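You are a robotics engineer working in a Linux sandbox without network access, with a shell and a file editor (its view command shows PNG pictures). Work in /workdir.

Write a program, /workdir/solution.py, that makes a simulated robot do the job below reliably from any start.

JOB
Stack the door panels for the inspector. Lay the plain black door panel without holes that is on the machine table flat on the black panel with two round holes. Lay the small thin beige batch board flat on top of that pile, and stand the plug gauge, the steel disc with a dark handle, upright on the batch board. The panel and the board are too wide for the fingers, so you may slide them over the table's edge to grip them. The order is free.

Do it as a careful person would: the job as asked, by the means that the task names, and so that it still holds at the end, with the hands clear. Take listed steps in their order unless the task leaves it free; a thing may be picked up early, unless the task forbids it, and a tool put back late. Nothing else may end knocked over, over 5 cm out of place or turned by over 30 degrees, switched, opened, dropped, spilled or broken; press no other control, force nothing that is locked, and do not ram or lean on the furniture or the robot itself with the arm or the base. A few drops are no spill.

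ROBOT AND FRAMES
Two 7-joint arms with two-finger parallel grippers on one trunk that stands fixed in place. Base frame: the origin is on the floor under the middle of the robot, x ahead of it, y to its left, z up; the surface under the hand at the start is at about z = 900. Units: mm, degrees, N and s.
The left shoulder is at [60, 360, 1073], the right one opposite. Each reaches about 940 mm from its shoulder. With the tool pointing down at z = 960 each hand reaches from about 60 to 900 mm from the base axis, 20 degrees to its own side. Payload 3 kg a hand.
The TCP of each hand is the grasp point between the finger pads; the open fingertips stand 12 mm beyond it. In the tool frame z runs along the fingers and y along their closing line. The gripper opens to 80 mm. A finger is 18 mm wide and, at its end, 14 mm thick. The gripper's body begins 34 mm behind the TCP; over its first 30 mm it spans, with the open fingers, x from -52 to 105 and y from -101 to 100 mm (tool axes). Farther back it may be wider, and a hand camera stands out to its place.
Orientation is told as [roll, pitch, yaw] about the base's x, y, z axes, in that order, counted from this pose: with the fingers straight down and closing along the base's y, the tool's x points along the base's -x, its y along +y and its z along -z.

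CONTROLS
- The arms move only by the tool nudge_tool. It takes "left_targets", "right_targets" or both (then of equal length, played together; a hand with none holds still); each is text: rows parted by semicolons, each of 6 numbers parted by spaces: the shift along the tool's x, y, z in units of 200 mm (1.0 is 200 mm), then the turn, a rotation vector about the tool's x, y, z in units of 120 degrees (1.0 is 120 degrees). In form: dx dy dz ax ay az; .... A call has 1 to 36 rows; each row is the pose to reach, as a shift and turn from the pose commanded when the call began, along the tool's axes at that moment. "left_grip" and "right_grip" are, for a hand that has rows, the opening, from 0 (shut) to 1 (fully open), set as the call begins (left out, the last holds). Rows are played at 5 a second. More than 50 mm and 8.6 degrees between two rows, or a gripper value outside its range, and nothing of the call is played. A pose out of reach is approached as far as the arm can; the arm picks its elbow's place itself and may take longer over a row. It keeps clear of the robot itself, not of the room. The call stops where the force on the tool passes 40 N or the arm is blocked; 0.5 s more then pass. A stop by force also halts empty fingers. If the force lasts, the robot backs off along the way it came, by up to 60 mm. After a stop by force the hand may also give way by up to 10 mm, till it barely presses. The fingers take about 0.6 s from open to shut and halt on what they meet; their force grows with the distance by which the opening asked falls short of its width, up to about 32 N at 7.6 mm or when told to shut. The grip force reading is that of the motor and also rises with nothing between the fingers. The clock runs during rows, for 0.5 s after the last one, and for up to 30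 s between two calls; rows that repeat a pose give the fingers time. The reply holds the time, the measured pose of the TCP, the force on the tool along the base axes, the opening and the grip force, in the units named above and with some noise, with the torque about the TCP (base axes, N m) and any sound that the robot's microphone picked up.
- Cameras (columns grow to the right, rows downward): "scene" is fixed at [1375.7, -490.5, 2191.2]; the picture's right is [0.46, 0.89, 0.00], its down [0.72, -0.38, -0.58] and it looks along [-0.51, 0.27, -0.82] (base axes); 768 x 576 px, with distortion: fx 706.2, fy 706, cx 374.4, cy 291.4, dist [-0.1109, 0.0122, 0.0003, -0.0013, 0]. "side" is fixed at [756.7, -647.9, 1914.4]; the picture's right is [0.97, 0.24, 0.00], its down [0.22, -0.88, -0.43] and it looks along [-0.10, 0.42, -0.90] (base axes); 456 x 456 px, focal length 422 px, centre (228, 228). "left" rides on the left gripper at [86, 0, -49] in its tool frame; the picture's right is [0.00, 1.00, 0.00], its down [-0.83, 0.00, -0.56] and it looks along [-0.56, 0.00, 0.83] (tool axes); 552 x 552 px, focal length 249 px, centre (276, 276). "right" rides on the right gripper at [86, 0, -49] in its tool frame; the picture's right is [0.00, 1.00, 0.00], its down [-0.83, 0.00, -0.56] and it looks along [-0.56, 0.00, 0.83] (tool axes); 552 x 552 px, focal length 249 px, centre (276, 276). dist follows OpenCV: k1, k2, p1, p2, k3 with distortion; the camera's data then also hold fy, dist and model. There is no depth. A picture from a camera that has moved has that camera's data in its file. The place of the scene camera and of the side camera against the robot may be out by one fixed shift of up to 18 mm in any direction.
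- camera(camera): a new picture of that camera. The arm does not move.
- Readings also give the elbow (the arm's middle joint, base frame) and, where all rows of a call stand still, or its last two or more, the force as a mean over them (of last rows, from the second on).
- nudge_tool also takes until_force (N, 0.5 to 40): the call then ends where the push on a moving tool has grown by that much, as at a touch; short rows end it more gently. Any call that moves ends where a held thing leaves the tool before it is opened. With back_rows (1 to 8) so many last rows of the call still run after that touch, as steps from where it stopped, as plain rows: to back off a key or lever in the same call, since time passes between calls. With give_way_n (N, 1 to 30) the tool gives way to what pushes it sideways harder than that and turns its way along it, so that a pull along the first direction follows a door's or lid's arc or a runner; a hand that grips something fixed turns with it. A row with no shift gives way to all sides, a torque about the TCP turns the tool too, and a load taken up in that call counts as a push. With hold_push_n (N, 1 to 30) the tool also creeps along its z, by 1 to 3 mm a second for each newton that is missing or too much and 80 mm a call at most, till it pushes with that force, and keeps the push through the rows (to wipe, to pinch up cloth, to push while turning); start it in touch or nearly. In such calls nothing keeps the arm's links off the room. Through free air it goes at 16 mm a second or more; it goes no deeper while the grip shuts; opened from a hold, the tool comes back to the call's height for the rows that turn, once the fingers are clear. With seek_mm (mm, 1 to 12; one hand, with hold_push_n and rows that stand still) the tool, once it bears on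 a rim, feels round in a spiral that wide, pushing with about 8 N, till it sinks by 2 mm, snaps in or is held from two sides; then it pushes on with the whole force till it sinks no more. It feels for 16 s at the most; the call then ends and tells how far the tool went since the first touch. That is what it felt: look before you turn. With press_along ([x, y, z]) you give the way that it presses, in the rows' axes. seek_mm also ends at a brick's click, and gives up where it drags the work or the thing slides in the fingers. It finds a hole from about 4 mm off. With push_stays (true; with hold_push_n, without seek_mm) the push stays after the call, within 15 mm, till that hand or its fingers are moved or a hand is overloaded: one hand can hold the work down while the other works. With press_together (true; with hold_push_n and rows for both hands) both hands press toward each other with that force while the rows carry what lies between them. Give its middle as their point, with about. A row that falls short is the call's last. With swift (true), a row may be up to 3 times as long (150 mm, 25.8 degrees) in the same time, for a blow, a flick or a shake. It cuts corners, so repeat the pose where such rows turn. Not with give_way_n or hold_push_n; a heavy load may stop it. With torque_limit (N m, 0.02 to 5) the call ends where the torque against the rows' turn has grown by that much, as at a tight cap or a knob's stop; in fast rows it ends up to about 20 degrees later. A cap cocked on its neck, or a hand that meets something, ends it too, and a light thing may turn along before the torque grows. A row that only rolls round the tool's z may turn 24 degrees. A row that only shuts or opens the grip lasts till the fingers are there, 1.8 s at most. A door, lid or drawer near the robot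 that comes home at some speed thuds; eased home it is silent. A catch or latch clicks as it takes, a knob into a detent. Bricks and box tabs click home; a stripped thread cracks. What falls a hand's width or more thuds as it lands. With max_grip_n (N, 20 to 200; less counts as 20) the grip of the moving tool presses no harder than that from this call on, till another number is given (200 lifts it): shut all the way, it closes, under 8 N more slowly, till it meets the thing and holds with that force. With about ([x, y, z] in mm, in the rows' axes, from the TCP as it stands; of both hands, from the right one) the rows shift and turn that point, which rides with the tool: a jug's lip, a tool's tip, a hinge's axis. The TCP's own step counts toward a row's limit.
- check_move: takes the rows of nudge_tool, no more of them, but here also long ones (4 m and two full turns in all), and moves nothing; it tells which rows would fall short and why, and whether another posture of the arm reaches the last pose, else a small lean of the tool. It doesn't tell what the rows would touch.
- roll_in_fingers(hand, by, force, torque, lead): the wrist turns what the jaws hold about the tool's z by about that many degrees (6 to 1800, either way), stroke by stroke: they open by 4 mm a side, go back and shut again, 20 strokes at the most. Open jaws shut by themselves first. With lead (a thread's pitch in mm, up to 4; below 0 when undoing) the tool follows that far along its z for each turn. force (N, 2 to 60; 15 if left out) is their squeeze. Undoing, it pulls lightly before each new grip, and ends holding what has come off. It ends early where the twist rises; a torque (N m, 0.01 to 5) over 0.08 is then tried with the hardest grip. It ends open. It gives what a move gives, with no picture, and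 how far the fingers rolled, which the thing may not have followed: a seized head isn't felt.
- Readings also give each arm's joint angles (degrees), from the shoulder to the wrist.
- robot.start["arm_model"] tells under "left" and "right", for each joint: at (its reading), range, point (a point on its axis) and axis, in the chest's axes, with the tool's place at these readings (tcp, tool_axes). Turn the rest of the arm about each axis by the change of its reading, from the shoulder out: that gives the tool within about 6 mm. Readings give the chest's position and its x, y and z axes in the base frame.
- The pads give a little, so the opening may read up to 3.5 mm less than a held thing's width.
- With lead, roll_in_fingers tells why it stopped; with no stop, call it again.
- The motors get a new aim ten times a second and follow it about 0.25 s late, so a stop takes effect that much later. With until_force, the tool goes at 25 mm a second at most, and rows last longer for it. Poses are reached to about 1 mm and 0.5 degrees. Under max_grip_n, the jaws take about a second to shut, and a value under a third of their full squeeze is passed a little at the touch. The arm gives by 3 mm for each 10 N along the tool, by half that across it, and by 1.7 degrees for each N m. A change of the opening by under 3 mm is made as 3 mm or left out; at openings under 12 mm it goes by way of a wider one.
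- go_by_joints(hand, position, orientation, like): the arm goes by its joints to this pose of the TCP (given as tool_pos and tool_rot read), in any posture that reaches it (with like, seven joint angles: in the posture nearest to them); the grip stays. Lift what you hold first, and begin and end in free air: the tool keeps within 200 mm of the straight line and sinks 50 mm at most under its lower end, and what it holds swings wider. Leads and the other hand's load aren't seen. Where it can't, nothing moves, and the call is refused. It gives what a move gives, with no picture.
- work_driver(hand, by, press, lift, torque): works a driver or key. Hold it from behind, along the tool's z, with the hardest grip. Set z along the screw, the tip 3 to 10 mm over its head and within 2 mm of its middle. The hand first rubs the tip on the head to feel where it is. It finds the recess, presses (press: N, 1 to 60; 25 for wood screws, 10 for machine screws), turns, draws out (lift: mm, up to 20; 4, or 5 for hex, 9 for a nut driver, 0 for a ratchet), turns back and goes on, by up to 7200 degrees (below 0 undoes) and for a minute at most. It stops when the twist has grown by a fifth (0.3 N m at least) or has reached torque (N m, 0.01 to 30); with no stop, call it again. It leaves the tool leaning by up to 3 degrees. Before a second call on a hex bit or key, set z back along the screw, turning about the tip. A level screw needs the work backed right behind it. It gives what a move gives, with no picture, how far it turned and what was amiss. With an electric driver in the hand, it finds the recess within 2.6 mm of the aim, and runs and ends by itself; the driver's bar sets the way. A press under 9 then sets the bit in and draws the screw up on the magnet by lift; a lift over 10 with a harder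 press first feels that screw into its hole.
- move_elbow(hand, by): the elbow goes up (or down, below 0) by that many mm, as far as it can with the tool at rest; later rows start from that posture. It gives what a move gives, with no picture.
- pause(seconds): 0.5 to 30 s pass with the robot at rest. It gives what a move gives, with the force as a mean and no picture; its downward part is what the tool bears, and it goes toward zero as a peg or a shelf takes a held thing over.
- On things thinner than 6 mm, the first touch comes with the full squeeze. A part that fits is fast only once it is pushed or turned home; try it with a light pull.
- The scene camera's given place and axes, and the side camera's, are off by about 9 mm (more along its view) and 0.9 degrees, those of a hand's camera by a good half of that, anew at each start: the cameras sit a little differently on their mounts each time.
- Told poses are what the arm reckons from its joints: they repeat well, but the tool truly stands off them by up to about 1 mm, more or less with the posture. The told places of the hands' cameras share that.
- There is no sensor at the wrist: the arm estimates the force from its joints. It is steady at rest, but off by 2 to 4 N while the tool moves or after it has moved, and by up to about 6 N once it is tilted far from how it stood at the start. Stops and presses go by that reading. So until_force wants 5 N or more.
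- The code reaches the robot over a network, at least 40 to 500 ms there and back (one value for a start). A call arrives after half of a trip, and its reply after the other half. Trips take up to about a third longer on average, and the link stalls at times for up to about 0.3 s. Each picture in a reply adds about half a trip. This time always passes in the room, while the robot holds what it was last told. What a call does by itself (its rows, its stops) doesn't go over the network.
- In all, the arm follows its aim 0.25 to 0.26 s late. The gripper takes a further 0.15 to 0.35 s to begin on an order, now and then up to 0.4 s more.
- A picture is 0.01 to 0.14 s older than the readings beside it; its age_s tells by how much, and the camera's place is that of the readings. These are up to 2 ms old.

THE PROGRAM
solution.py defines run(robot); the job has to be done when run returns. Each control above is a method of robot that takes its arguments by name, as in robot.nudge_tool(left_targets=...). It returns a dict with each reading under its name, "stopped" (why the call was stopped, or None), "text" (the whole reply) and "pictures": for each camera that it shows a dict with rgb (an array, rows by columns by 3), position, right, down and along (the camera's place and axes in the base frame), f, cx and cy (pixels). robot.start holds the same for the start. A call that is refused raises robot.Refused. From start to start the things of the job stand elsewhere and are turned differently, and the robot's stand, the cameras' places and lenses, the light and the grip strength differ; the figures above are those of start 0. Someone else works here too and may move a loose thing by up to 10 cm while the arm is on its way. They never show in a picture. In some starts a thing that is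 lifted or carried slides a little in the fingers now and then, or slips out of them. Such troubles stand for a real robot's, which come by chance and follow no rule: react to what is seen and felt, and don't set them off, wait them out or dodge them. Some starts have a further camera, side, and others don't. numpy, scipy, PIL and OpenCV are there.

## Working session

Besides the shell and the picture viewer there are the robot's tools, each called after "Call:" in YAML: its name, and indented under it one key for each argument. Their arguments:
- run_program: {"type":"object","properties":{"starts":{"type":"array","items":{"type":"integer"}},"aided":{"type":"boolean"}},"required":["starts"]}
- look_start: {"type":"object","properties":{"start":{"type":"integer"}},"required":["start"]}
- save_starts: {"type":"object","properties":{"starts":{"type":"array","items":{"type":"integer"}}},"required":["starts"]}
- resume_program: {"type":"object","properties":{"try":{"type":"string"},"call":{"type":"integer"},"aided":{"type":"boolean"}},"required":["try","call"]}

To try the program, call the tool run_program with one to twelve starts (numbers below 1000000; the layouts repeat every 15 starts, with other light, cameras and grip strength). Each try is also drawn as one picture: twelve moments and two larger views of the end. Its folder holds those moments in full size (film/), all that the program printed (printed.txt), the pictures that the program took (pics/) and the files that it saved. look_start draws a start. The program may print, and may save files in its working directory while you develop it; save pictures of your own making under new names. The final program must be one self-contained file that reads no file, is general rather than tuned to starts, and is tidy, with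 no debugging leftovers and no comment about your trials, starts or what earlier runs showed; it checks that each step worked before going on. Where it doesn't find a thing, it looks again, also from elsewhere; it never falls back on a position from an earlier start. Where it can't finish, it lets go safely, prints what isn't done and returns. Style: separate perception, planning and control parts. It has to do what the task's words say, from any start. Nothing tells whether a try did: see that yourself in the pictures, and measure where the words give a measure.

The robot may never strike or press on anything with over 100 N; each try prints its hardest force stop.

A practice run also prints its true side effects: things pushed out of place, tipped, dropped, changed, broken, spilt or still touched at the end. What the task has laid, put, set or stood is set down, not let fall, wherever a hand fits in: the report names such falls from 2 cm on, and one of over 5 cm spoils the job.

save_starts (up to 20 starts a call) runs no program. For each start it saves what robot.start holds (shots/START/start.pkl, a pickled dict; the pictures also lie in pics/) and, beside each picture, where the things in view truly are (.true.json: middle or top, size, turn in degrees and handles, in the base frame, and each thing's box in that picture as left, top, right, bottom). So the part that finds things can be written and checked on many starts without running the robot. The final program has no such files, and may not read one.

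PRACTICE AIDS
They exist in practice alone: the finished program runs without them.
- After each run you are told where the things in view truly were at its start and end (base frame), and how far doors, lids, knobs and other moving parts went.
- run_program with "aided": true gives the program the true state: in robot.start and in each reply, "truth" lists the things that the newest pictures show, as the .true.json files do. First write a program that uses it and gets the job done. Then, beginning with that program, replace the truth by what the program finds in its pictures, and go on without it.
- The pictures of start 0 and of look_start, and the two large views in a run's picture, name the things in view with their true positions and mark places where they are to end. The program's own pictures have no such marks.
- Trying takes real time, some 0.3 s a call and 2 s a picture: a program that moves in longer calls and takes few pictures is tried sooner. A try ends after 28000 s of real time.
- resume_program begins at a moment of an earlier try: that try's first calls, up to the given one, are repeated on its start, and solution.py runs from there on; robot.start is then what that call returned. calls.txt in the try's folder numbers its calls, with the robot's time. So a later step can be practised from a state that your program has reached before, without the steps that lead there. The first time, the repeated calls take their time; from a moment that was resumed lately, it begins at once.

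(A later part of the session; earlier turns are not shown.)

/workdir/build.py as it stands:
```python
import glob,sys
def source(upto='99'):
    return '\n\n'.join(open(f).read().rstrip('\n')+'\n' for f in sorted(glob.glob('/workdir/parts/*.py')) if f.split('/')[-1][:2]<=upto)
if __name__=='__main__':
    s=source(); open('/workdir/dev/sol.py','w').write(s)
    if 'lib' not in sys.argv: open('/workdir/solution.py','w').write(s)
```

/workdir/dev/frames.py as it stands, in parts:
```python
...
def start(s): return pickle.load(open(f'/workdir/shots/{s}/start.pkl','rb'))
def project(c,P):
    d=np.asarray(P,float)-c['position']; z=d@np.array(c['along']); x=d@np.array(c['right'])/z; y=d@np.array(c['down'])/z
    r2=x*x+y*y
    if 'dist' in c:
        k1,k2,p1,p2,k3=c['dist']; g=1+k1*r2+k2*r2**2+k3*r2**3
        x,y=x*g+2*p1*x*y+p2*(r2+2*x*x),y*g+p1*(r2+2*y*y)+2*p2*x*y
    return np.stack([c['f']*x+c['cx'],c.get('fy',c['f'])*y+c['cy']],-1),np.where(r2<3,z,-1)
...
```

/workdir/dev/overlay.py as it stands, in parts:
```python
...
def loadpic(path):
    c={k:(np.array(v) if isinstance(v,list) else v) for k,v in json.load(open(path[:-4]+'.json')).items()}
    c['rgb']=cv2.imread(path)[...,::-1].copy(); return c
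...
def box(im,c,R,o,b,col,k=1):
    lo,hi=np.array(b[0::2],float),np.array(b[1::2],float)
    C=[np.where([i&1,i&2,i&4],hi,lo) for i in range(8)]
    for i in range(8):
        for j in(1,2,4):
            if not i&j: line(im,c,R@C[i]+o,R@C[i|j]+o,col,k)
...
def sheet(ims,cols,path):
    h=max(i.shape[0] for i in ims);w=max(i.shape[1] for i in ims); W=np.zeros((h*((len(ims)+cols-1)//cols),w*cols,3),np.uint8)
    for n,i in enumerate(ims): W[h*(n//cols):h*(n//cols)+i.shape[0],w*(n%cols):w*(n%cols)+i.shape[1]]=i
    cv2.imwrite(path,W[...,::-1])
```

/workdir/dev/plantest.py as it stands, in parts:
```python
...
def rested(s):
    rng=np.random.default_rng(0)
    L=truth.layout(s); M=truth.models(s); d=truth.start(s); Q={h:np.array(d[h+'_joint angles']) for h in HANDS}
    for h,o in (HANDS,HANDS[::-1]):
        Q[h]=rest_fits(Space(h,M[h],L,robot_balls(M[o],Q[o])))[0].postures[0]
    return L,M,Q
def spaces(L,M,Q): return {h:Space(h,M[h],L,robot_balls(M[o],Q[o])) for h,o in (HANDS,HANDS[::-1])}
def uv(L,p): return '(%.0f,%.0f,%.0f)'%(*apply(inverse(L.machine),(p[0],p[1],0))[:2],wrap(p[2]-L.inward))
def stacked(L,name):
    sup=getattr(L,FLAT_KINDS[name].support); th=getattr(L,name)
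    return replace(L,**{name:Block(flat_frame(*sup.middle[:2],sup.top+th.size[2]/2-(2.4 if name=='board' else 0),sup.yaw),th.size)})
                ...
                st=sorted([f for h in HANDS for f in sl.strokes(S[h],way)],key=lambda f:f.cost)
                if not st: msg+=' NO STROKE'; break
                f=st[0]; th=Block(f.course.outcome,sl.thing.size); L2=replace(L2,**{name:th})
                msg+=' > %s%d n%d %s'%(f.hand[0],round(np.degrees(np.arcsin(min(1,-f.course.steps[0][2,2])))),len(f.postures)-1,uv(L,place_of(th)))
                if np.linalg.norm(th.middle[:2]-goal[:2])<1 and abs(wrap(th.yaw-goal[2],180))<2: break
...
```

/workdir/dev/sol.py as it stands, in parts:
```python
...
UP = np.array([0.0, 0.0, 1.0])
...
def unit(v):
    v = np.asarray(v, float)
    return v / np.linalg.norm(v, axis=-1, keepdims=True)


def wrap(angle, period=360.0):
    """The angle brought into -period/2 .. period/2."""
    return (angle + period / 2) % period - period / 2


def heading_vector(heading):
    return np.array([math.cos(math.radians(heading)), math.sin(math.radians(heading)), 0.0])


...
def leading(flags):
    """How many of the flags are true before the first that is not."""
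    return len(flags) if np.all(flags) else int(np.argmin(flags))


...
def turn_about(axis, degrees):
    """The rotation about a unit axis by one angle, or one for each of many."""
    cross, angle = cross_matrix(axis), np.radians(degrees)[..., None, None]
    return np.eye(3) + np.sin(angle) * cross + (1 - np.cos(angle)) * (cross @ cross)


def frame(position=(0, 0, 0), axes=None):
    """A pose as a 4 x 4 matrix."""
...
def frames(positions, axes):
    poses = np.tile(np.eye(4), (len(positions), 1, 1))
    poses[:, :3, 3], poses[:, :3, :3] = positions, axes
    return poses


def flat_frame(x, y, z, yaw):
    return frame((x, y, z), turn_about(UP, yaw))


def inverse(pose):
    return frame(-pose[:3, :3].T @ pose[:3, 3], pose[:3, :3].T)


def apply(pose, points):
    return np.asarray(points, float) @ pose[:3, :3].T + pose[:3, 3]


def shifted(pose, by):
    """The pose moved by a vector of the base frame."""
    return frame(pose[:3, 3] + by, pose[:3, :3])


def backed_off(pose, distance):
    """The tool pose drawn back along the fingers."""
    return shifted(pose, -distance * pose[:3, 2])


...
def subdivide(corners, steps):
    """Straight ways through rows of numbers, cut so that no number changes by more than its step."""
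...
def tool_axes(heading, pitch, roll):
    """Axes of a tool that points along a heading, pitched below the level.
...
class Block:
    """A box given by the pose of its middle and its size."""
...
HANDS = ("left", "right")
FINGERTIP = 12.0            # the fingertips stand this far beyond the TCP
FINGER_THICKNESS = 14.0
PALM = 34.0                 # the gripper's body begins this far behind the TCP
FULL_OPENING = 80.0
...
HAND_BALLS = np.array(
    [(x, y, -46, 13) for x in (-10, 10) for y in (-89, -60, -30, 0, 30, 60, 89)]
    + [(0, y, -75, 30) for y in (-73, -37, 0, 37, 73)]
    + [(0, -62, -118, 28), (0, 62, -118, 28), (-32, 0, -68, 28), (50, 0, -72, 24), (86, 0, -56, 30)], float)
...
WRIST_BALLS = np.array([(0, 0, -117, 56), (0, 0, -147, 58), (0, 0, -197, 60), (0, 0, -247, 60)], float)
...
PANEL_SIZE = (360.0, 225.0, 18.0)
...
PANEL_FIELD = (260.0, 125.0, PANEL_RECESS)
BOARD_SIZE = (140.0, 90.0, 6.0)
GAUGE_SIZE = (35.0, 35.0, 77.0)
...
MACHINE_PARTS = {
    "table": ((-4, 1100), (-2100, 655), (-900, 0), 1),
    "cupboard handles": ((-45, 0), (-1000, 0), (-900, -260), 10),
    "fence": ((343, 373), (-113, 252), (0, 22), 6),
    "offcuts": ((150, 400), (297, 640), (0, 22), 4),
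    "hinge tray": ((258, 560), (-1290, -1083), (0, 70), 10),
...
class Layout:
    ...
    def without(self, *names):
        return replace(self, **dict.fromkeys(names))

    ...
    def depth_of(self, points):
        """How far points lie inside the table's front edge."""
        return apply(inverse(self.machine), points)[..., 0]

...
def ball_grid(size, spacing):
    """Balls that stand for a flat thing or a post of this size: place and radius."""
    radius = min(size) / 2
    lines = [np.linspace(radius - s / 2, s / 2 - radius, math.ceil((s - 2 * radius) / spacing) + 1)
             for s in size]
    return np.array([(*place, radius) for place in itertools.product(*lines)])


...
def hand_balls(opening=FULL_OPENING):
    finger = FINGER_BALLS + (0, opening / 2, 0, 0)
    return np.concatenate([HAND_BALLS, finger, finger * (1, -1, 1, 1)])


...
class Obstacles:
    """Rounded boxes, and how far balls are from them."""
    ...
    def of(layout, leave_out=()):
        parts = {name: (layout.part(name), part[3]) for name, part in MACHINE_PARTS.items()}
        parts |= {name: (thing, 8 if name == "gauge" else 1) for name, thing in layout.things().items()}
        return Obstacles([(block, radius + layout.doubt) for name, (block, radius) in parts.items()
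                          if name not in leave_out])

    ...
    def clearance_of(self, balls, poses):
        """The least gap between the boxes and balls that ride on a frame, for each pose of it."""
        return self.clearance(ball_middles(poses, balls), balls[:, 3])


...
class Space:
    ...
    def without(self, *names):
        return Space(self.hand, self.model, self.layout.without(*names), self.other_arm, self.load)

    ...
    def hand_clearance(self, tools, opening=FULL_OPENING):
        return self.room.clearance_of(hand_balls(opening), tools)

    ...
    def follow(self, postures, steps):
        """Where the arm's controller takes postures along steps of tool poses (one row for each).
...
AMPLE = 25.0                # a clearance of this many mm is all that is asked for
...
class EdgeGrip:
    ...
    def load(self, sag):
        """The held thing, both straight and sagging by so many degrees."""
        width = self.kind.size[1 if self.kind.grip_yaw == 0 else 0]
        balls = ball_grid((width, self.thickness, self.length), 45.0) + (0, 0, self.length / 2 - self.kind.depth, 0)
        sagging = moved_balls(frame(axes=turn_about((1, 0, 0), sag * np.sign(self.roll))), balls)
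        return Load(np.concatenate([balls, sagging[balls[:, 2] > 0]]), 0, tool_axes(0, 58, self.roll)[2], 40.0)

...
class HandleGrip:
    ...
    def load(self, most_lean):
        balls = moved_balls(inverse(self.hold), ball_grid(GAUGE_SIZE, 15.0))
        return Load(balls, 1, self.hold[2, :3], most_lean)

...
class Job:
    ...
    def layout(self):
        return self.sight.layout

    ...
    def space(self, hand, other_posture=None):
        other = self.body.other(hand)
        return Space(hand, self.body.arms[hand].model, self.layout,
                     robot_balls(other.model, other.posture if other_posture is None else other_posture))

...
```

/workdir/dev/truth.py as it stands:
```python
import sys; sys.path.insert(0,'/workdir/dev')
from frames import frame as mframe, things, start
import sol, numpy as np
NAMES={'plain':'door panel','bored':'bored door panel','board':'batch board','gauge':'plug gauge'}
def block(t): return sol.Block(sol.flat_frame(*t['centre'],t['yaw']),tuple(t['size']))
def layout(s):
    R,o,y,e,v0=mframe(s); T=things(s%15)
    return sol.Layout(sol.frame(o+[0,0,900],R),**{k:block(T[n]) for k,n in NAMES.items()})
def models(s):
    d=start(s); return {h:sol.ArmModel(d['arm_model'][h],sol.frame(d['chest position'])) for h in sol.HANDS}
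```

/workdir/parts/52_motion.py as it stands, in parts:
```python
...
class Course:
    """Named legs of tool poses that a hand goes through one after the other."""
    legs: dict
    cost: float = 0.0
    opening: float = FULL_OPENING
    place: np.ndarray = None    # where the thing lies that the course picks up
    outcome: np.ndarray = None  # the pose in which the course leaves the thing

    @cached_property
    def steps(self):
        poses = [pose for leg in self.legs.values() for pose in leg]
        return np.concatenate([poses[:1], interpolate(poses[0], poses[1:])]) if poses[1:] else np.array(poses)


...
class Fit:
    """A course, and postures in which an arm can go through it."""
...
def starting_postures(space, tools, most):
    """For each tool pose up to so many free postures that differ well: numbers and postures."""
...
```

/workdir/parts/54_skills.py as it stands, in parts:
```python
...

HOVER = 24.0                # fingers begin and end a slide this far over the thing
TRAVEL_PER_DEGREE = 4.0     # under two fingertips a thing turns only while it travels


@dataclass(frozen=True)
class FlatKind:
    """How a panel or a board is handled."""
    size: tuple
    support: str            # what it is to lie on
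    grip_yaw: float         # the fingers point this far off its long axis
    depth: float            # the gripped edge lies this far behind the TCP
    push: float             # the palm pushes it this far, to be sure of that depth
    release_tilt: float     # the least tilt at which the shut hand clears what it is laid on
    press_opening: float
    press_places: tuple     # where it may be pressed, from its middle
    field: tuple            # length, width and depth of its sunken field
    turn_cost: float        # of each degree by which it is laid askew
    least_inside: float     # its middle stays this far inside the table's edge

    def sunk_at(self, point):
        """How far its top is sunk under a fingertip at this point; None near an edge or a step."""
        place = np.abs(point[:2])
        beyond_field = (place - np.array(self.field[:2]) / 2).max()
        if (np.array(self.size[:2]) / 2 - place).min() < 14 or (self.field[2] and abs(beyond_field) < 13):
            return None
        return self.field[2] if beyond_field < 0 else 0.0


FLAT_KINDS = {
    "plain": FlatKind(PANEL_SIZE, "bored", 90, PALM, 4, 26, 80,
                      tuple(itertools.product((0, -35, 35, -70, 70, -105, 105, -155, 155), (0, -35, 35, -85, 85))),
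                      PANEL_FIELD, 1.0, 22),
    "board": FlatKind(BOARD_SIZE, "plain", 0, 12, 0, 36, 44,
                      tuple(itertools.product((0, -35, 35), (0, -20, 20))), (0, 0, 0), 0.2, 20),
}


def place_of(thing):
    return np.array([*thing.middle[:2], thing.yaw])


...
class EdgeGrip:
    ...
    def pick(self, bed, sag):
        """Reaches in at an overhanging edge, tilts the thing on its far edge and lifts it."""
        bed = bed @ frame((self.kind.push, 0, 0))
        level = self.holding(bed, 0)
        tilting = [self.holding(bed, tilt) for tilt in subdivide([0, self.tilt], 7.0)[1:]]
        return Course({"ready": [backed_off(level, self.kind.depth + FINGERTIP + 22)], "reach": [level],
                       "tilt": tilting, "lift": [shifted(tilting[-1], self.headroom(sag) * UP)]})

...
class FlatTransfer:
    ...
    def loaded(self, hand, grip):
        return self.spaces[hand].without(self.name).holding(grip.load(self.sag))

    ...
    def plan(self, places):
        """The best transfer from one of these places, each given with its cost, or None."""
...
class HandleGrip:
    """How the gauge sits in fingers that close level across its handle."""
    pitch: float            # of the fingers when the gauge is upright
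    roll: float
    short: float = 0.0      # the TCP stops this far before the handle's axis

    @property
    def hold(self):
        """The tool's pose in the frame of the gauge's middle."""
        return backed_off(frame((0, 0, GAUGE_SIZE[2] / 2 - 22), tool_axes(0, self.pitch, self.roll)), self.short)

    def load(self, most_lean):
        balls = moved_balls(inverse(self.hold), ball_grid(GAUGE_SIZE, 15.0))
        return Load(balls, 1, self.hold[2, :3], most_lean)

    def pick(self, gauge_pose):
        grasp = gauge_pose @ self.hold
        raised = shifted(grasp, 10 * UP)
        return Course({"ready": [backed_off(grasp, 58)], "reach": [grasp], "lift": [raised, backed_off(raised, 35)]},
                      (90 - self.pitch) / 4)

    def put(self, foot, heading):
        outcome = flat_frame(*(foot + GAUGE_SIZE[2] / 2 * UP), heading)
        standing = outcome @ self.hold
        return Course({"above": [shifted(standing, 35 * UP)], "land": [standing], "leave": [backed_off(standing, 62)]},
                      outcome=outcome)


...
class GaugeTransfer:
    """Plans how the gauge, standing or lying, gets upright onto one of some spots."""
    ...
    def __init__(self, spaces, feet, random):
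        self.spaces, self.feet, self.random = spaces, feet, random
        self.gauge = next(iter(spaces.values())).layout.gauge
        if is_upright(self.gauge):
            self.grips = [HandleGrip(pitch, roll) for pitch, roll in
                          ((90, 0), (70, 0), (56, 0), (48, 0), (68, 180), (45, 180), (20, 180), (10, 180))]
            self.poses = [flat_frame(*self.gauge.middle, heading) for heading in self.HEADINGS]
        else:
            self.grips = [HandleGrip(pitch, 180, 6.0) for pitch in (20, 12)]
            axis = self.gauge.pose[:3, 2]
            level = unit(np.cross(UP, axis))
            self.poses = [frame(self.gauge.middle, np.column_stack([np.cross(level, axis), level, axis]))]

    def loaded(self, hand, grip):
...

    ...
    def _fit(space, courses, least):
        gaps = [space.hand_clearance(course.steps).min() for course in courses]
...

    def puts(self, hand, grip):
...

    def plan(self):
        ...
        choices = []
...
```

View /workdir/start0/pics/000_scene.png

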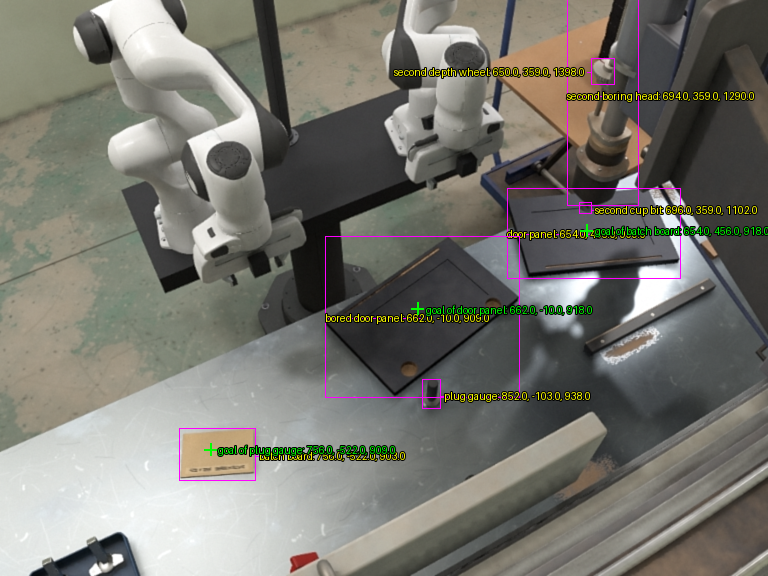

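```bash
cd /workdir && python3 - <<'EOF'
p='parts/54_skills.py'; s=open(p).read()
a=s.index('HOVER = 24.0'); b=s.index('@dataclass(frozen=True)\nclass EdgeGrip')
new='''HOVER = 24.0                # fingers begin and end a slide this far over the thing


@dataclass(frozen=True)
class FlatKind:
    """How a panel or a board is handled."""
    size: tuple
    field: tuple            # length, width and depth of its sunken field
    support: str            # what it is to lie on
    grip_yaw: float         # the fingers point this far off its long axis
    depth: float            # the gripped edge lies this far behind the TCP
    push: float             # the palm pushes it this far, to be sure of that depth
    release_tilt: float     # the least tilt at which the shut hand clears what it is laid on
    turn_cost: float        # of each degree by which it is laid askew
    press_places: tuple     # where it may be pressed, from its middle

    def top_at(self, point):
        """The height over its middle of what a fingertip meets at this point; None near an edge or a step."""
        place = np.abs(point[:2])
        beyond_field = (place - np.array(self.field[:2]) / 2).max()
        if (np.array(self.size[:2]) / 2 - place).min() < 14 or (self.field[2] and abs(beyond_field) < 13):
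            return None
        return self.size[2] / 2 - self.field[2] * (beyond_field < 0)


FLAT_KINDS = {
    "plain": FlatKind(PANEL_SIZE, PANEL_FIELD, "bored", 90, PALM, 4, 26, 1.0,
                      tuple(itertools.product((0, -35, 35, -70, 70, -105, 105, -155, 155), (0, -35, 35, -85, 85)))),
    "board": FlatKind(BOARD_SIZE, (0, 0, 0), "plain", 0, 12, 0, 36, 0.2,
                      tuple(itertools.product((0, -15, 15, -35, 35), (0, -20, 20)))),
}


def place_of(thing):
    return np.array([*thing.middle[:2], thing.yaw])


def placed(thing, place):
    """The thing lying flat at a place (x, y, yaw), at the same height."""
    return Block(flat_frame(place[0], place[1], thing.middle[2], place[2]), thing.size)


def place_frames(places, height):
    return frames(np.column_stack([places[:, :2], np.full(len(places), height)]), turn_about(UP, places[:, 2]))


def rim_balls(size):
    balls = ball_grid(size, 20.0)
    return balls[(np.abs(balls[:, :2]) + balls[:, 3:] > np.array(size[:2]) / 2 - 1).any(1)]


def pinches(kind):
    """An upright hand has a panel's frame between its fingers, one of them in the sunken field."""
    x, y = (np.array(kind.size[:2]) + kind.field[:2]) / 4
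    rims = [((along, y), 0) for along in (0, -50, 50, -100, 100)] + [((x, along), 90) for along in (0, -35, 35)]
    for (place, heading), side, flip in itertools.product(rims, (1, -1), (0, 180)):
        axes = tool_axes(heading + flip, 90, 0)
        middle = np.array([*place, 0]) * side
        inner = middle - axes[:, 1] * np.sign(middle @ axes[:, 1]) * (FULL_OPENING + FINGER_THICKNESS) / 2
        yield frame(middle + (kind.top_at(inner) + FINGERTIP) * UP, axes), inner, 0.0


def presses(kind):
    """Both fingertips of an upright hand press on the thing."""
    for place, heading in itertools.product(kind.press_places, range(0, 360, 30)):
        axes, middle = tool_axes(heading, 90, 0), np.array([*place, 0])
        tops = {kind.top_at(middle + side * axes[:, 1] * (PRESS.opening + FINGER_THICKNESS) / 2) for side in (1, -1)}
        if len(tops) == 1 and None not in tops:
            yield frame(middle + (tops.pop() + FINGERTIP) * UP, axes), middle, 0.0


def leans(kind):
    """A slanting hand presses on the thing with the lowest corner of one fingertip."""
    corners = np.array([(x, y * (FULL_OPENING / 2 + FINGER_THICKNESS), FINGERTIP) for x in (-9, 9) for y in (-1, 1)])
    for heading, (pitch, roll), side in itertools.product(range(0, 360, 30), ((40, 165), (58, 155), (68, 90)), (1, -1)):
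        axes = tool_axes(heading, pitch, roll * side)
        tip = min(corners @ axes.T, key=lambda corner: corner[2]) + 1.5 * UP
        for place in kind.press_places:
            if (top := kind.top_at(place)) is not None:
                yield frame((*place, top) - tip, axes), np.array([*place, 0]), (90 - pitch) / 5


@dataclass(frozen=True)
class Manner:
    """A way to put the hand on a flat thing in order to slide it."""
    touches: object         # gives the tool's poses in the thing's frame, where they bear on it, and their costs
    opening: float
    turns: bool             # whether it can turn the thing as well
    longest_lever: float    # the thing's middle may run this far beside the line that it is drawn along
    sink: float             # the hand is sent this far below the top that it presses on


PINCH = Manner(pinches, FULL_OPENING, True, 170, 0.0)
PRESS = Manner(presses, 66.0, True, 30, 5.5)
LEAN = Manner(leans, FULL_OPENING, False, 40, 6.0)


class Slide:
    """Plans how a flat thing is slid over the table or over its support."""

    STEP = np.array([20.0, 20.0, 5.0])
    TURN_COST = 1.5         # a degree counts as so many mm

    def __init__(self, layout, name, support=None):
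        self.layout, self.name, self.kind, self.support = layout, name, FLAT_KINDS[name], support
        self.thing = getattr(layout, name)
        under = ("table",) if support is None else ("table", "bored", support)
        self.around = Obstacles.of(layout, under + (name,))
        self.rim = rim_balls(self.thing.size)
        self.start = place_of(self.thing)

    def inside(self, points):
        """How far points are inside the part of what the thing lies on where it cannot tip off."""
        if self.support is None:
            return self.layout.depth_of(points) - 21
        support = getattr(self.layout, self.support)
        return (np.array(support.size[:2]) / 2 - 25 - np.abs(apply(inverse(support.pose), points)[:, :2])).min(1)

    def gaps(self, places):
        """How far the thing keeps from other things, and its middle inside what it lies on."""
        poses = place_frames(places, self.thing.middle[2])
        return np.array([self.around.clearance_of(self.rim, poses) - 14, self.inside(poses[:, :3, 3])])

    def _is_free(self, places):
        return (self.gaps(places) >= np.minimum(self.gaps(self.start[None]), 0) - 1).all(0)

    @cached_property
    def _lattice(self):
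        """A lattice of places round the start, with the cost of getting to each and the place before it."""
        depth = int(self.layout.depth_of(self.thing.middle) // self.STEP[0])
        shape, first = (max(depth, 12) + 8, 57, 36), (max(depth, 0) + 1, 28, 0)
        cells = np.indices(shape).reshape(3, -1).T
        places = self.start + ((cells - first) * self.STEP) @ self.layout.machine[:3, :3].T
        free = self._is_free(places)
        numbers, links = np.arange(len(cells)).reshape(shape), []
        for move in np.array(list(itertools.product((-1, 0, 1), repeat=3))):
            ends = np.roll(numbers, -move, (0, 1, 2)).ravel()
            usable = free & free[ends] & (cells[ends, :2] == cells[:, :2] + move[:2]).all(1) & move.any()
            cost = math.hypot(*move[:2]) * self.STEP[0] + abs(move[2]) * self.STEP[2] * self.TURN_COST
            links.append((np.full(usable.sum(), cost), numbers.ravel()[usable], ends[usable]))
        costs, starts, ends = map(np.concatenate, zip(*links))
        return places, *csgraph.dijkstra(csr_matrix((costs, (starts, ends)), (len(cells),) * 2),
                                         indices=numbers[first], return_predecessors=True)

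    def _nearest_node(self, goal):
        """The node of the lattice from which a goal place is best reached, and the cost of all the way."""
        places, costs, _ = self._lattice
        distances = np.linalg.norm(places[:, :2] - goal[:2], axis=1)
        costs = np.where((distances < 1.5 * self.STEP[0]) & (np.abs(wrap(places[:, 2] - goal[2], 180)) < 2.6),
                         costs + 1.2 * distances, np.inf)
        return costs.argmin(), costs.min()

    def cost(self, goal):
        return self._nearest_node(goal)[1] if self._is_free(goal[None])[0] else np.inf

    def way(self, goal):
        """The way to a goal place in short steps, as rows of x, y and yaw; None if there is none."""
        (places, _, before), (node, cost) = self._lattice, self._nearest_node(goal)
        if cost == np.inf:
            return None
        corners = [goal]
        while node >= 0:
            corners.append(places[node])
            node = before[node]
        corners = np.array(corners[::-1])
        corners[:, 2] = np.unwrap(corners[:, 2], period=180)
        kept = [0]
        while kept[-1] < len(corners) - 1:
            kept.append(next(later for later in range(len(corners) - 1, kept[-1], -1) if later == kept[-1] + 1
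                             or self._is_free(subdivide(corners[[kept[-1], later]], self.STEP)).all()))
        return subdivide(corners[kept], self.STEP)

    def sidesteps(self, goal):
        """Short straight ways in all directions, for when no hand can begin the way to the goal."""
        ends = [self.start + 90 * heading_vector(heading) for heading in range(0, 360, 45)]
        ways = [subdivide([self.start, end], self.STEP) for end in ends]
        ways = [way[:leading(self._is_free(way))] for way in ways]
        return sorted((way for way in ways if len(way) > 2), key=lambda way: np.linalg.norm(way[-1, :2] - goal[:2]))

    def strokes(self, space, places):
        """Fits that slide the thing along the way, or along as much of it as the arm can, the best first."""
        headings = unit(np.diff(places[:, :2], axis=0) + 1e-9)
        shifting = places[:1 + leading(headings @ headings[0] > 0.9)] * (1, 1, 0) + (0, 0, places[0, 2])
        shifting = shifting[:leading(self._is_free(shifting))]
        fits = self._strokes(space, PINCH if self.kind.field[2] else PRESS, places, places)
        if len(shifting) > 1 and np.linalg.norm(shifting[-1] - shifting[0]) > 8:
            fits += self._strokes(space, LEAN, shifting, places)
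        return sorted(fits, key=lambda fit: fit.cost)

    def _shares_left(self, places, way):
        """How much of a way is still to go at each of the places, which are taken for its first ones."""
        lengths = np.concatenate([[0], np.cumsum(np.linalg.norm(np.diff(way[:, :2], axis=0), axis=1))])
        left = lengths[-1] - lengths[:len(places)] + self.TURN_COST * np.abs(way[-1, 2] - places[:, 2])
        return np.where(left < 4, 0.0, left / max(left[0], 1))

    def _strokes(self, space, manner, places, way, most=60):
        poses, clear = place_frames(places, self.thing.middle[2]), space.without(self.name)
        holds, points, costs = map(np.array, zip(*manner.touches(self.kind)))
        offsets = np.einsum("sij,hj->hsi", poses[:, :3, :3], points)
        travel = np.diff(poses[:, :3, 3], axis=0)
        levers = np.abs(np.cross(offsets[:, 1:], travel)[..., 2]) / np.maximum(np.linalg.norm(travel, axis=1), 5)
        behind = np.maximum(0, -offsets[:, 0] @ unit(travel[0] + 1e-9))
        inside = self.inside((offsets + poses[:, :3, 3]).reshape(-1, 3)).reshape(len(holds), -1) >= -6
        usable = (levers[:, 0] <= manner.longest_lever) & inside[:, 0] & (manner.turns | (behind <= 40))
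        holds, levers, inside = holds[usable], levers[usable], inside[usable]
        if not len(holds):
            return []
        costs = (costs + np.linalg.norm(points, axis=1) / 10 + behind / 5)[usable] + levers.mean(1) / 4
        touching = poses @ holds[:, None]
        hovering = frame(HOVER * UP) @ touching
        fingers = hand_balls(manner.opening)[len(HAND_BALLS):]
        free = np.all([
            clear.room.clearance_of(np.concatenate([HAND_BALLS, WRIST_BALLS]), hovering.reshape(-1, 4, 4)) >= 8,
            clear.room.clearance_of(HAND_BALLS, touching.reshape(-1, 4, 4)) >= 8,
            self.around.clearance_of(fingers, touching.reshape(-1, 4, 4)) >= 6], axis=0).reshape(len(holds), -1)
        free[:, 1:] &= (levers <= manner.longest_lever) & (inside[:, 1:] | (manner is PINCH))
        counts, left = np.array([leading(flags) for flags in free]), self._shares_left(places, way)
        unfinished = (left > 0) * (250 - 200 * np.sqrt(np.maximum(0, 1 - left)))
        chosen = sorted(np.flatnonzero(counts > 1), key=lambda hold: costs[hold] + unfinished[counts[hold] - 1])
        chosen = np.array(chosen[:most] + chosen[most::max(1, len(chosen) // most)], int)
        source, postures = starting_postures(clear, hovering[chosen, 0], 4)
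        paths, clearances = clear.follow(postures, np.concatenate([hovering[:, :1], touching], axis=1)[chosen[source]])
        fits = []
        for hold, path, clearance in zip(chosen[source], paths, clearances):
            last = min(counts[hold], leading(clearance[1:] >= 6)) - 1
            if last > 0:
                course = Course({"hover": [hovering[hold, 0]], "touch": [touching[hold, 0]],
                                 "slide": list(touching[hold, 1:last + 1]), "leave": [hovering[hold, last]]},
                                costs[hold] + unfinished[last], manner.opening, manner, outcome=poses[last])
                fits.append(Fit(space.hand, course, path[:last + 2], clearance[last + 1]))
        if not fits:
            return []
        _, lifted = clear.follow(np.array([fit.postures[-1] for fit in fits]),
                                 np.array([fit.course.legs["leave"] for fit in fits]))
        return [replace(fit, clearance=min(fit.clearance, gap)) for fit, (gap,) in zip(fits, lifted) if gap >= 3]


'''
s=s[:a]+new+s[b:]
open(p,'w').write(s)
p='parts/52_motion.py'; s=open(p).read()
s=s.replace('''    opening: float = FULL_OPENING
    place:''','''    opening: float = FULL_OPENING
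    manner: object = None       # how the hand slides the thing
    place:''')
open(p,'w').write(s)
p='dev/plantest.py'; s=open(p).read()
s=s.replace("""                if not st: msg+=' NO STROKE'; break
""","""                for alt in ([] if st else sl.sidesteps(goal)):
                    st=sorted([f for h in HANDS for f in sl.strokes(S[h],alt)],key=lambda f:f.cost)
                    if st: msg+=' SIDE'; break
                if not st: msg+=' NO STROKE'; break
""").replace("""' > %s%d n%d %s'%(f.hand[0],round(np.degrees(np.arcsin(min(1,-f.course.steps[0][2,2])))),len(f.postures)-1,uv(L,place_of(th)))""","""' > %s%d c%d %s'%(f.hand[0],round(np.degrees(np.arcsin(min(1,-f.course.steps[0][2,2])))),f.clearance,uv(L,place_of(th)))""")
open(p,'w').write(s)
EOF
python3 build.py lib; export OMP_NUM_THREADS=1 OPENBLAS_NUM_THREADS=1; cd dev; (timeout 560 python3 plantest.py 0 1 2 3 4 5 6 7 > ../out/pt_a.txt 2>&1 &  timeout 560 python3 plantest.py 8 9 10 11 12 13 14 > ../out/pt_b.txt 2>&1; wait); cat ../out/pt_a.txt ../out/pt_b.txt
```

```text
0 plain r r90 t30 spot (43,7,105) cl 28 | lay head 12 cost 10 cl 35 | carry 49 cl 20 | t1 3.4 | from (104,97,-112) > l90 c37 (43,7,-75) t 4.2
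0 board r r90 t50 spot (27,-971,15) cl 28 | lay head 102 cost 0 cl 45 | carry 37 cl 21 | t1 4.0 | from (206,-881,-113) > r90 c45 (27,-971,-165) t 4.7
0 gauge ('right', HandleGrip(pitch=68, roll=180, short=0.0), 46, 42, 29) t 0.4
1 plain r r-90 t50 spot (48,71,90) cl 43 | lay head 149 cost 0 cl 38 | carry 128 cl 13 | t1 4.0 | from (130,71,161) > r90 c21 (48,71,90) t 5.1
1 board r r90 t50 spot (31,-857,0) cl 32 | lay head 59 cost 0 cl 26 | carry 21 cl 20 | t1 2.4 | from (54,-857,-140) > r90 c41 (31,-857,-180) t 3.0
1 gauge ('right', HandleGrip(pitch=90, roll=0, short=0.0), 38, 41, 22) t 0.6
2 plain l r-90 t30 spot (35,98,60) cl 25 | lay head 33 cost 57 cl 44 | carry 100 cl 10 | t1 6.8 | from (153,-82,12) > l40 c33 (67,49,12) > l90 c18 (35,98,60) t 8.1
2 board l r90 t50 spot (31,-858,0) cl 44 | lay head 98 cost 4 cl 37 | carry 30 cl 20 | t1 3.6 | from (211,-903,44) > l58 c30 (31,-858,44) > l90 c42 (31,-858,0) t 4.2
2 gauge None t 0.1
3 plain r r90 t50 spot (43,-63,105) cl 44 | lay head 174 cost 0 cl 32 | carry 54 cl 8 | t1 3.3 | from (162,27,119) > l90 c14 (43,-63,105) t 4.0
3 board r r90 t50 spot (31,-972,0) cl 31 | lay head -96 cost 0 cl 43 | carry 54 cl 20 | t1 3.0 | from (61,-792,-17) > r58 c38 (31,-972,-17) > r90 c42 (31,-972,0) t 3.7
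3 gauge ('right', HandleGrip(pitch=90, roll=0, short=0.0), 44, 24, 25) t 0.6
4 plain r r90 t50 spot (48,-102,90) cl 37 | lay head 165 cost 0 cl 35 | carry 78 cl 20 | t1 3.4 | from (130,-12,150) > r90 c31 (48,-102,90) t 4.4
4 board r r90 t50 spot (27,-900,15) cl 29 | lay head 85 cost 4 cl 42 | carry 29 cl 21 | t1 2.4 | from (136,-810,-176) > r90 c41 (27,-900,-165) t 2.9
4 gauge ('right', HandleGrip(pitch=48, roll=0, short=0.0), 30, 40, 53) t 0.2
5 plain r r-90 t50 spot (43,-130,105) cl 27 | lay head 18 cost 0 cl 31 | carry 41 cl 20 | t1 3.8 | from (97,-40,-101) > l90 c39 (43,-130,-75) t 4.6
5 board r r90 t50 spot (27,-1034,15) cl 25 | lay head 108 cost 0 cl 45 | carry 46 cl 21 | t1 3.3 | from (111,-944,-173) > r90 c42 (27,-1034,-165) t 3.8
5 gauge ('left', HandleGrip(pitch=70, roll=0, short=0.0), 39, 46, 19) t 0.4
6 plain r r90 t50 spot (43,-215,105) cl 31 | lay head -90 cost 0 cl 42 | carry 30 cl 20 | t1 5.3 | from (136,55,-154) > l90 c26 (43,-215,-75) t 6.2
6 board r r90 t50 spot (20,-1000,30) cl 31 | lay head -10 cost 4 cl 31 | carry 31 cl 19 | t1 3.2 | from (71,-955,25) > r90 c41 (20,-1000,30) t 3.7
6 gauge ('left', HandleGrip(pitch=70, roll=0, short=0.0), 46, 47, 11) t 0.7
7 plain r r90 t50 spot (43,49,75) cl 42 | lay head -28 cost 34 cl 29 | carry 68 cl 2 | t1 3.7 | from (117,94,-121) > r90 c25 (43,49,-105) t 4.4
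7 board r r90 t50 spot (27,-910,15) cl 40 | lay head 74 cost 4 cl 41 | carry 20 cl 21 | t1 2.6 | from (82,-775,-160) > r90 c40 (27,-910,-165) t 3.2
7 gauge ('right', HandleGrip(pitch=90, roll=0, short=0.0), 48, 45, 17) t 0.6
8 plain r r90 t50 spot (47,73,90) cl 41 | lay head -178 cost 0 cl 37 | carry 90 cl 15 | t1 3.7 | from (137,73,-37) > r90 c36 (47,73,-90) t 4.6
8 board r r90 t50 spot (31,-901,0) cl 29 | lay head 92 cost 0 cl 41 | carry 25 cl 21 | t1 2.5 | from (64,-901,-123) > r90 c43 (31,-901,-180) t 3.2
8 gauge ('right', HandleGrip(pitch=90, roll=0, short=0.0), 45, 45, 45) t 0.6
9 plain r r-90 t50 spot (43,-73,105) cl 34 | lay head -6 cost 0 cl 27 | carry 55 cl 14 | t1 3.9 | from (119,-73,-115) > l90 c32 (43,-73,-75) t 4.8
9 board r r90 t50 spot (27,-908,15) cl 31 | lay head 94 cost 4 cl 43 | carry 24 cl 21 | t1 3.5 | from (72,-863,40) > r90 c45 (27,-908,15) t 4.0
9 gauge ('right', HandleGrip(pitch=90, roll=0, short=0.0), 47, 47, 34) t 0.6
10 plain l r-90 t50 spot (43,-50,75) cl 25 | lay head -140 cost 0 cl 35 | carry 70 cl 9 | t1 4.6 | from (159,-5,-88) > l90 c42 (43,-50,-105) t 5.3
10 board l r90 t50 spot (27,-864,-15) cl 41 | lay head -60 cost 4 cl 30 | carry 43 cl 20 | t1 3.7 | from (57,-999,25) > r90 c38 (27,-864,-15) t 4.4
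10 gauge ('left', HandleGrip(pitch=70, roll=0, short=0.0), 47, 28, 23) t 0.5
11 plain r r90 t50 spot (43,-243,105) cl 39 | lay head 11 cost 0 cl 24 | carry 86 cl 20 | t1 4.5 | from (210,72,-98) > l40 c26 (43,-243,-98) > l90 c42 (43,-243,-75) t 6.0
11 board r r90 t50 spot (27,-1060,15) cl 39 | lay head 91 cost 4 cl 43 | carry 36 cl 21 | t1 3.9 | from (188,-880,23) > r90 c43 (27,-1060,15) t 4.6
11 gauge ('left', HandleGrip(pitch=70, roll=0, short=0.0), 40, 48, 21) t 0.8
12 plain l r-90 t50 spot (35,27,60) cl 18 | lay head -165 cost 22 cl 39 | carry 71 cl 2 | t1 5.7 | from (128,-63,-58) > l90 c11 (35,27,-120) t 6.6
12 board l r-90 t50 spot (20,-769,-30) cl 15 | lay head 85 cost 4 cl 40 | carry 26 cl 15 | t1 3.4 | from (51,-769,-8) > l90 c38 (20,-769,-30) t 4.0
12 gauge ('left', HandleGrip(pitch=48, roll=0, short=0.0), 30, 41, 54) t 0.4
13 plain r r-90 t50 spot (43,-63,105) cl 33 | lay head -7 cost 0 cl 42 | carry 39 cl 9 | t1 3.4 | from (123,-18,129) > l90 c36 (43,-63,105) t 4.1
13 board r r90 t50 spot (20,-819,30) cl 25 | lay head 73 cost 4 cl 36 | carry 54 cl 19 | t1 3.3 | from (110,-774,-125) > r90 c44 (20,-819,-150) t 3.8
13 gauge ('right', HandleGrip(pitch=70, roll=0, short=0.0), 40, 32, 33) t 0.4
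14 plain r r90 t50 spot (43,-125,105) cl 31 | lay head -41 cost 87 cl 40 | carry 74 cl 10 | t1 3.4 | from (126,10,-24) > r90 c30 (43,-125,-75) t 4.3
14 board r r90 t50 spot (27,-990,15) cl 39 | lay head 9 cost 4 cl 34 | carry 33 cl 21 | t1 3.6 | from (63,-720,67) > r90 c41 (27,-990,15) t 4.4
14 gauge ('right', HandleGrip(pitch=90, roll=0, short=0.0), 35, 35, 13) t 0.9
```

```bash
cd /workdir && python3 - <<'EOF'
p='parts/54_skills.py'; s=open(p).read()
old=s[s.index("        free = np.all([\n            clear.room.clearance_of(np.concatenate([HAND_BALLS, WRIST_BALLS])"):s.index("        free[:, 1:] &= (levers")]
new='''        gaps = np.min([
            clear.room.clearance_of(np.concatenate([HAND_BALLS, WRIST_BALLS]), hovering.reshape(-1, 4, 4)),
            self.around.clearance_of(hand_balls(manner.opening), touching.reshape(-1, 4, 4))], axis=0)
        gaps = np.minimum.accumulate(gaps.reshape(len(holds), -1), axis=1)
        free = gaps >= 7
'''
s=s.replace(old,new)
s=s.replace("        fingers = hand_balls(manner.opening)[len(HAND_BALLS):]\n","")
s=s.replace("""        chosen = sorted(np.flatnonzero(counts > 1), key=lambda hold: costs[hold] + unfinished[counts[hold] - 1])
""","""        hopes = costs[:, None] + unfinished + 2 * np.maximum(0, AMPLE - gaps)
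        chosen = sorted(np.flatnonzero(counts > 1), key=lambda hold: hopes[hold, counts[hold] - 1])
""")
s=s.replace("path[:last + 2], clearance[last + 1]))","path[:last + 2], min(clearance[last + 1], gaps[hold, last])))")
# gauge grips
s=s.replace('''    short: float = 0.0      # the TCP stops this far before the handle's axis
''','''    short: float = 0.0      # the TCP stops this far before the handle's axis,
    below_top: float = 22.0  # and so far under its top
''').replace("GAUGE_SIZE[2] / 2 - 22), tool_axes","GAUGE_SIZE[2] / 2 - self.below_top), tool_axes")
s=s.replace('''        return backed_off(frame((0, 0, GAUGE_SIZE[2] / 2 - self.below_top), tool_axes(0, self.pitch, self.roll)), self.short)''','''        height = GAUGE_SIZE[2] / 2 - self.below_top
        return backed_off(frame((0, 0, height), tool_axes(0, self.pitch, self.roll)), self.short)''')
s=s.replace('''            self.grips = [HandleGrip(pitch, roll) for pitch, roll in
                          ((90, 0), (70, 0), (56, 0), (48, 0), (68, 180), (45, 180), (20, 180), (10, 180))]
''','''            self.grips = [HandleGrip(*numbers) for numbers in (
                (90, 0), (70, 0), (56, 0), (48, 0), (68, 180), (45, 180), (20, 180), (10, 180, 3, 20), (4, 180, 3, 15))]
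''')
s=s.replace("raised = shifted(grasp, 10 * UP)","raised = shifted(grasp, 6 * UP)")
open(p,'w').write(s)
EOF
python3 build.py lib; export OMP_NUM_THREADS=1 OPENBLAS_NUM_THREADS=1; cd dev; cat > dbg1.py <<'EOF'
from plantest import *
L,M,Q=rested(2); L=stacked(stacked(L,'plain'),'board'); S=spaces(L,M,Q); rng=np.random.default_rng(0)
g=GaugeTransfer(S,[np.array([*L.board.middle[:2],L.board.top])],rng)
for h in HANDS:
  for grip in g.grips:
    sp=g.loaded(h,grip); cs=[grip.pick(p) for p in g.poses]; gaps=np.array([sp.hand_clearance(c.steps).min() for c in cs])
    f=g._fit(sp,cs,3)
    print(h,grip,np.round(gaps.max(),1),wrap(g.HEADINGS[gaps.argmax()]-L.inward),len(f),f and round(f[0].clearance),len(g.puts(h,grip)))
tr=g.plan(); print(tr and (tr.pick.hand,tr.grip,tr.pick.clearance,tr.put.clearance))
EOF
python3 dbg1.py
```

```text
left HandleGrip(pitch=90, roll=0, short=0.0, below_top=22.0) -39.1 -25.0 0 [] 90
left HandleGrip(pitch=70, roll=0, short=0.0, below_top=22.0) -31.9 -5.0 0 [] 87
left HandleGrip(pitch=56, roll=0, short=0.0, below_top=22.0) -7.7 -5.0 0 [] 87
left HandleGrip(pitch=48, roll=0, short=0.0, below_top=22.0) -0.0 -5.0 0 [] 85
left HandleGrip(pitch=68, roll=180, short=0.0, below_top=22.0) -38.0 -25.0 0 [] 90
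left HandleGrip(pitch=45, roll=180, short=0.0, below_top=22.0) -39.1 -85.0 0 [] 83
left HandleGrip(pitch=20, roll=180, short=0.0, below_top=22.0) -15.8 -5.0 0 [] 65
left HandleGrip(pitch=10, roll=180, short=3, below_top=20) 4.3 -5.0 4 3 60
left HandleGrip(pitch=4, roll=180, short=3, below_top=15) 5.5 -25.0 0 [] 30
right HandleGrip(pitch=90, roll=0, short=0.0, below_top=22.0) -39.1 -25.0 0 [] 0
right HandleGrip(pitch=70, roll=0, short=0.0, below_top=22.0) -31.9 -5.0 0 [] 0
right HandleGrip(pitch=56, roll=0, short=0.0, below_top=22.0) -7.7 -5.0 0 [] 13
right HandleGrip(pitch=48, roll=0, short=0.0, below_top=22.0) -0.0 -5.0 0 [] 16
right HandleGrip(pitch=68, roll=180, short=0.0, below_top=22.0) -38.0 -25.0 0 [] 0
right HandleGrip(pitch=45, roll=180, short=0.0, below_top=22.0) -39.1 -85.0 0 [] 13
right HandleGrip(pitch=20, roll=180, short=0.0, below_top=22.0) -15.8 -5.0 0 [] 21
right HandleGrip(pitch=10, roll=180, short=3, below_top=20) 4.3 -5.0 0 [] 19
right HandleGrip(pitch=4, roll=180, short=3, below_top=15) 5.5 -25.0 0 [] 13
('left', HandleGrip(pitch=10, roll=180, short=3, below_top=20), np.float64(2.6042633056640625), np.float64(24.475486755371094))
```

```bash
cd /workdir && ls runs/006_start0/pics | head -50; cat > dev/dbg1.py <<'EOF'
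from overlay import *
import glob
R,o,y,e,v0=frame(0); o=o+[0,0,900]
best=[]
for f in sorted(glob.glob('/workdir/runs/00*_start0/pics/*.png')):
    c=loadpic(f); P=R@np.array([545,-450,187])+o; px,z=project(c,P[None])
    if z[0]>0 and 30<px[0,0]<520 and 30<px[0,1]<400 and c['rgb'].shape[0]==552: print(f,np.round(px[0]),round(z[0]),np.round(R.T@(c['position']-o)))
EOF
cd dev; python3 dbg1.py; python3 - <<'EOF'
import json
for s in (0,2):
  import glob
  T={}
  for f in glob.glob(f'/workdir/shots/{s}/pics/*.true.json'):
    for t in json.load(open(f))['things']: T[t['name']]=t
  for n,t in T.items(): print(s,n,t['centre'],t['size'])
EOF
```

```text
000_left.json
000_left.png
000_right.json
000_right.png
000_scene.json
000_scene.png
000_side.json
000_side.png
003_left.json
003_left.png
006_left.json
006_left.png
008_left.json
008_left.png
010_left.json
010_left.png
013_left.json
013_left.png
015_left.json
015_left.png
017_left.json
017_left.png
020_left.json
020_left.png
022_left.json
022_left.png
025_left.json
025_left.png
027_left.json
027_left.png
030_right.json
030_right.png
032_right.json
032_right.png
034_right.json
034_right.png
037_right.json
037_right.png
039_right.json
039_right.png
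/workdir/runs/002_start0/pics/015_right.png [346. 230.] 641 [ -93. -317.    9.]
/workdir/runs/002_start0/pics/019_right.png [324. 230.] 640 [ -94. -318.   69.]
/workdir/runs/006_start0/pics/003_left.png [214. 283.] 771 [-218. -260.  299.]
/workdir/runs/006_start0/pics/006_left.png [136. 284.] 801 [-249.   -1.  299.]
/workdir/runs/006_start0/pics/008_left.png [108. 112.] 668 [-248.   -0.  299.]
/workdir/runs/006_start0/pics/010_left.png [ 66. 269.] 813 [-249.  241.  349.]
/workdir/runs/006_start0/pics/025_left.png [238. 366.] 611 [ -89. -328.  300.]
/workdir/runs/006_start0/pics/027_left.png [153. 376.] 758 [-248.  -43.  291.]
/workdir/runs/006_start0/pics/030_right.png [402. 251.] 410 [ 150. -659.  300.]
/workdir/runs/006_start0/pics/034_right.png [120. 234.] 378 [ 150. -659.  250.]
0 door panel [654.0, 456.0, 909.0] [360.0, 225.0, 18.0]
0 bored door panel [662.0, -10.0, 909.0] [360.0, 225.0, 18.0]
0 batch board [756.0, -522.0, 903.0] [140.0, 90.0, 6.0]
0 plug gauge [852.0, -103.0, 938.0] [35.0, 35.0, 77.0]Traceback (most recent call last):
  File "<stdin>", line 7, in <module>
KeyError: 'size'
```

```bash
cd /workdir && cat > dev/dbg1.py <<'EOF'
from overlay import *
import sol
R,o,y,e,v0=frame(0); o=o+[0,0,900]
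ims=[]
for f in ('030_right','034_right'):
    c=loadpic(f'/workdir/runs/006_start0/pics/{f}.png'); im=cv2.resize(c['rgb'],None,fx=3,fy=3,interpolation=cv2.INTER_CUBIC)
    for n in ('control box','controls','stop button'):
        b=sol.MACHINE_PARTS[n]; box(im,c,R,o,[x for r in b[:3] for x in r],(0,255,255),3)
    px,_=project(c,(R@np.array([545,-480,170])+o)[None]); x,y=(px[0]*3).astype(int)
    x=np.clip(x-400,0,im.shape[1]-800); y=np.clip(y-400,0,im.shape[0]-800); ims.append(im[y:y+800,x:x+800])
sheet(ims,2,'/workdir/out/sheet.png')
EOF
cd dev; python3 dbg1.py; python3 - <<'EOF'
import json,glob
T={}
for f in glob.glob(f'/workdir/shots/2/pics/*.true.json'):
    for t in json.load(open(f))['things']: T[t['name']]=t
for n,t in T.items(): print(n,{k:v for k,v in t.items() if k not in('name','box')})
EOF
```

```text
door panel {'centre': [266.0, 658.0, 909.0], 'size': [360.0, 225.0, 18.0], 'yaw': 57.0, 'tilt': 0, 'foot_top_z': [900.0, 918.0]}
bored door panel {'centre': [562.0, 377.0, 909.0], 'size': [360.0, 225.0, 18.0], 'yaw': 133.0, 'tilt': 0, 'foot_top_z': [900.0, 918.0]}
batch board {'centre': [887.0, 118.0, 903.0], 'size': [140.0, 90.0, 6.0], 'yaw': 89.0, 'tilt': 0, 'foot_top_z': [900.0, 906.0]}
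plug gauge {'centre': [774.0, 687.0, 938.0], 'size': [35.0, 35.0, 77.0], 'yaw': -2.0, 'tilt': 0, 'foot_top_z': [900.0, 977.0]}
second boring head {'centre': [201.0, 709.0, 1290.0], 'moves': 'slides', 'axis': [0.0, 0.0, -1.0], 'now': -0.0, 'shut_open': [0.0, 192.0]}
second depth wheel {'centre': [170.0, 678.0, 1398.0], 'handles': [[170.0, 678.0, 1399.0]], 'moves': 'turns', 'axis': [0.0, 0.0, 1.0], 'pivot': [170.0, 678.0, 1400.0], 'now': 180.0, 'shut_open': [0.0, 180.0]}
bore button {'centre': [784.0, 707.0, 1085.0], 'handles': [[780.0, 702.0, 1085.0]], 'moves': 'slides', 'axis': [0.71, 0.71, 0.0], 'now': -0.0, 'shut_open': [0.0, 5.0]}
motor start button {'centre': [837.0, 654.0, 1085.0], 'handles': [[833.0, 649.0, 1085.0]], 'moves': 'slides', 'axis': [0.71, 0.71, 0.0], 'now': -0.0, 'shut_open': [0.0, 5.0]}
```

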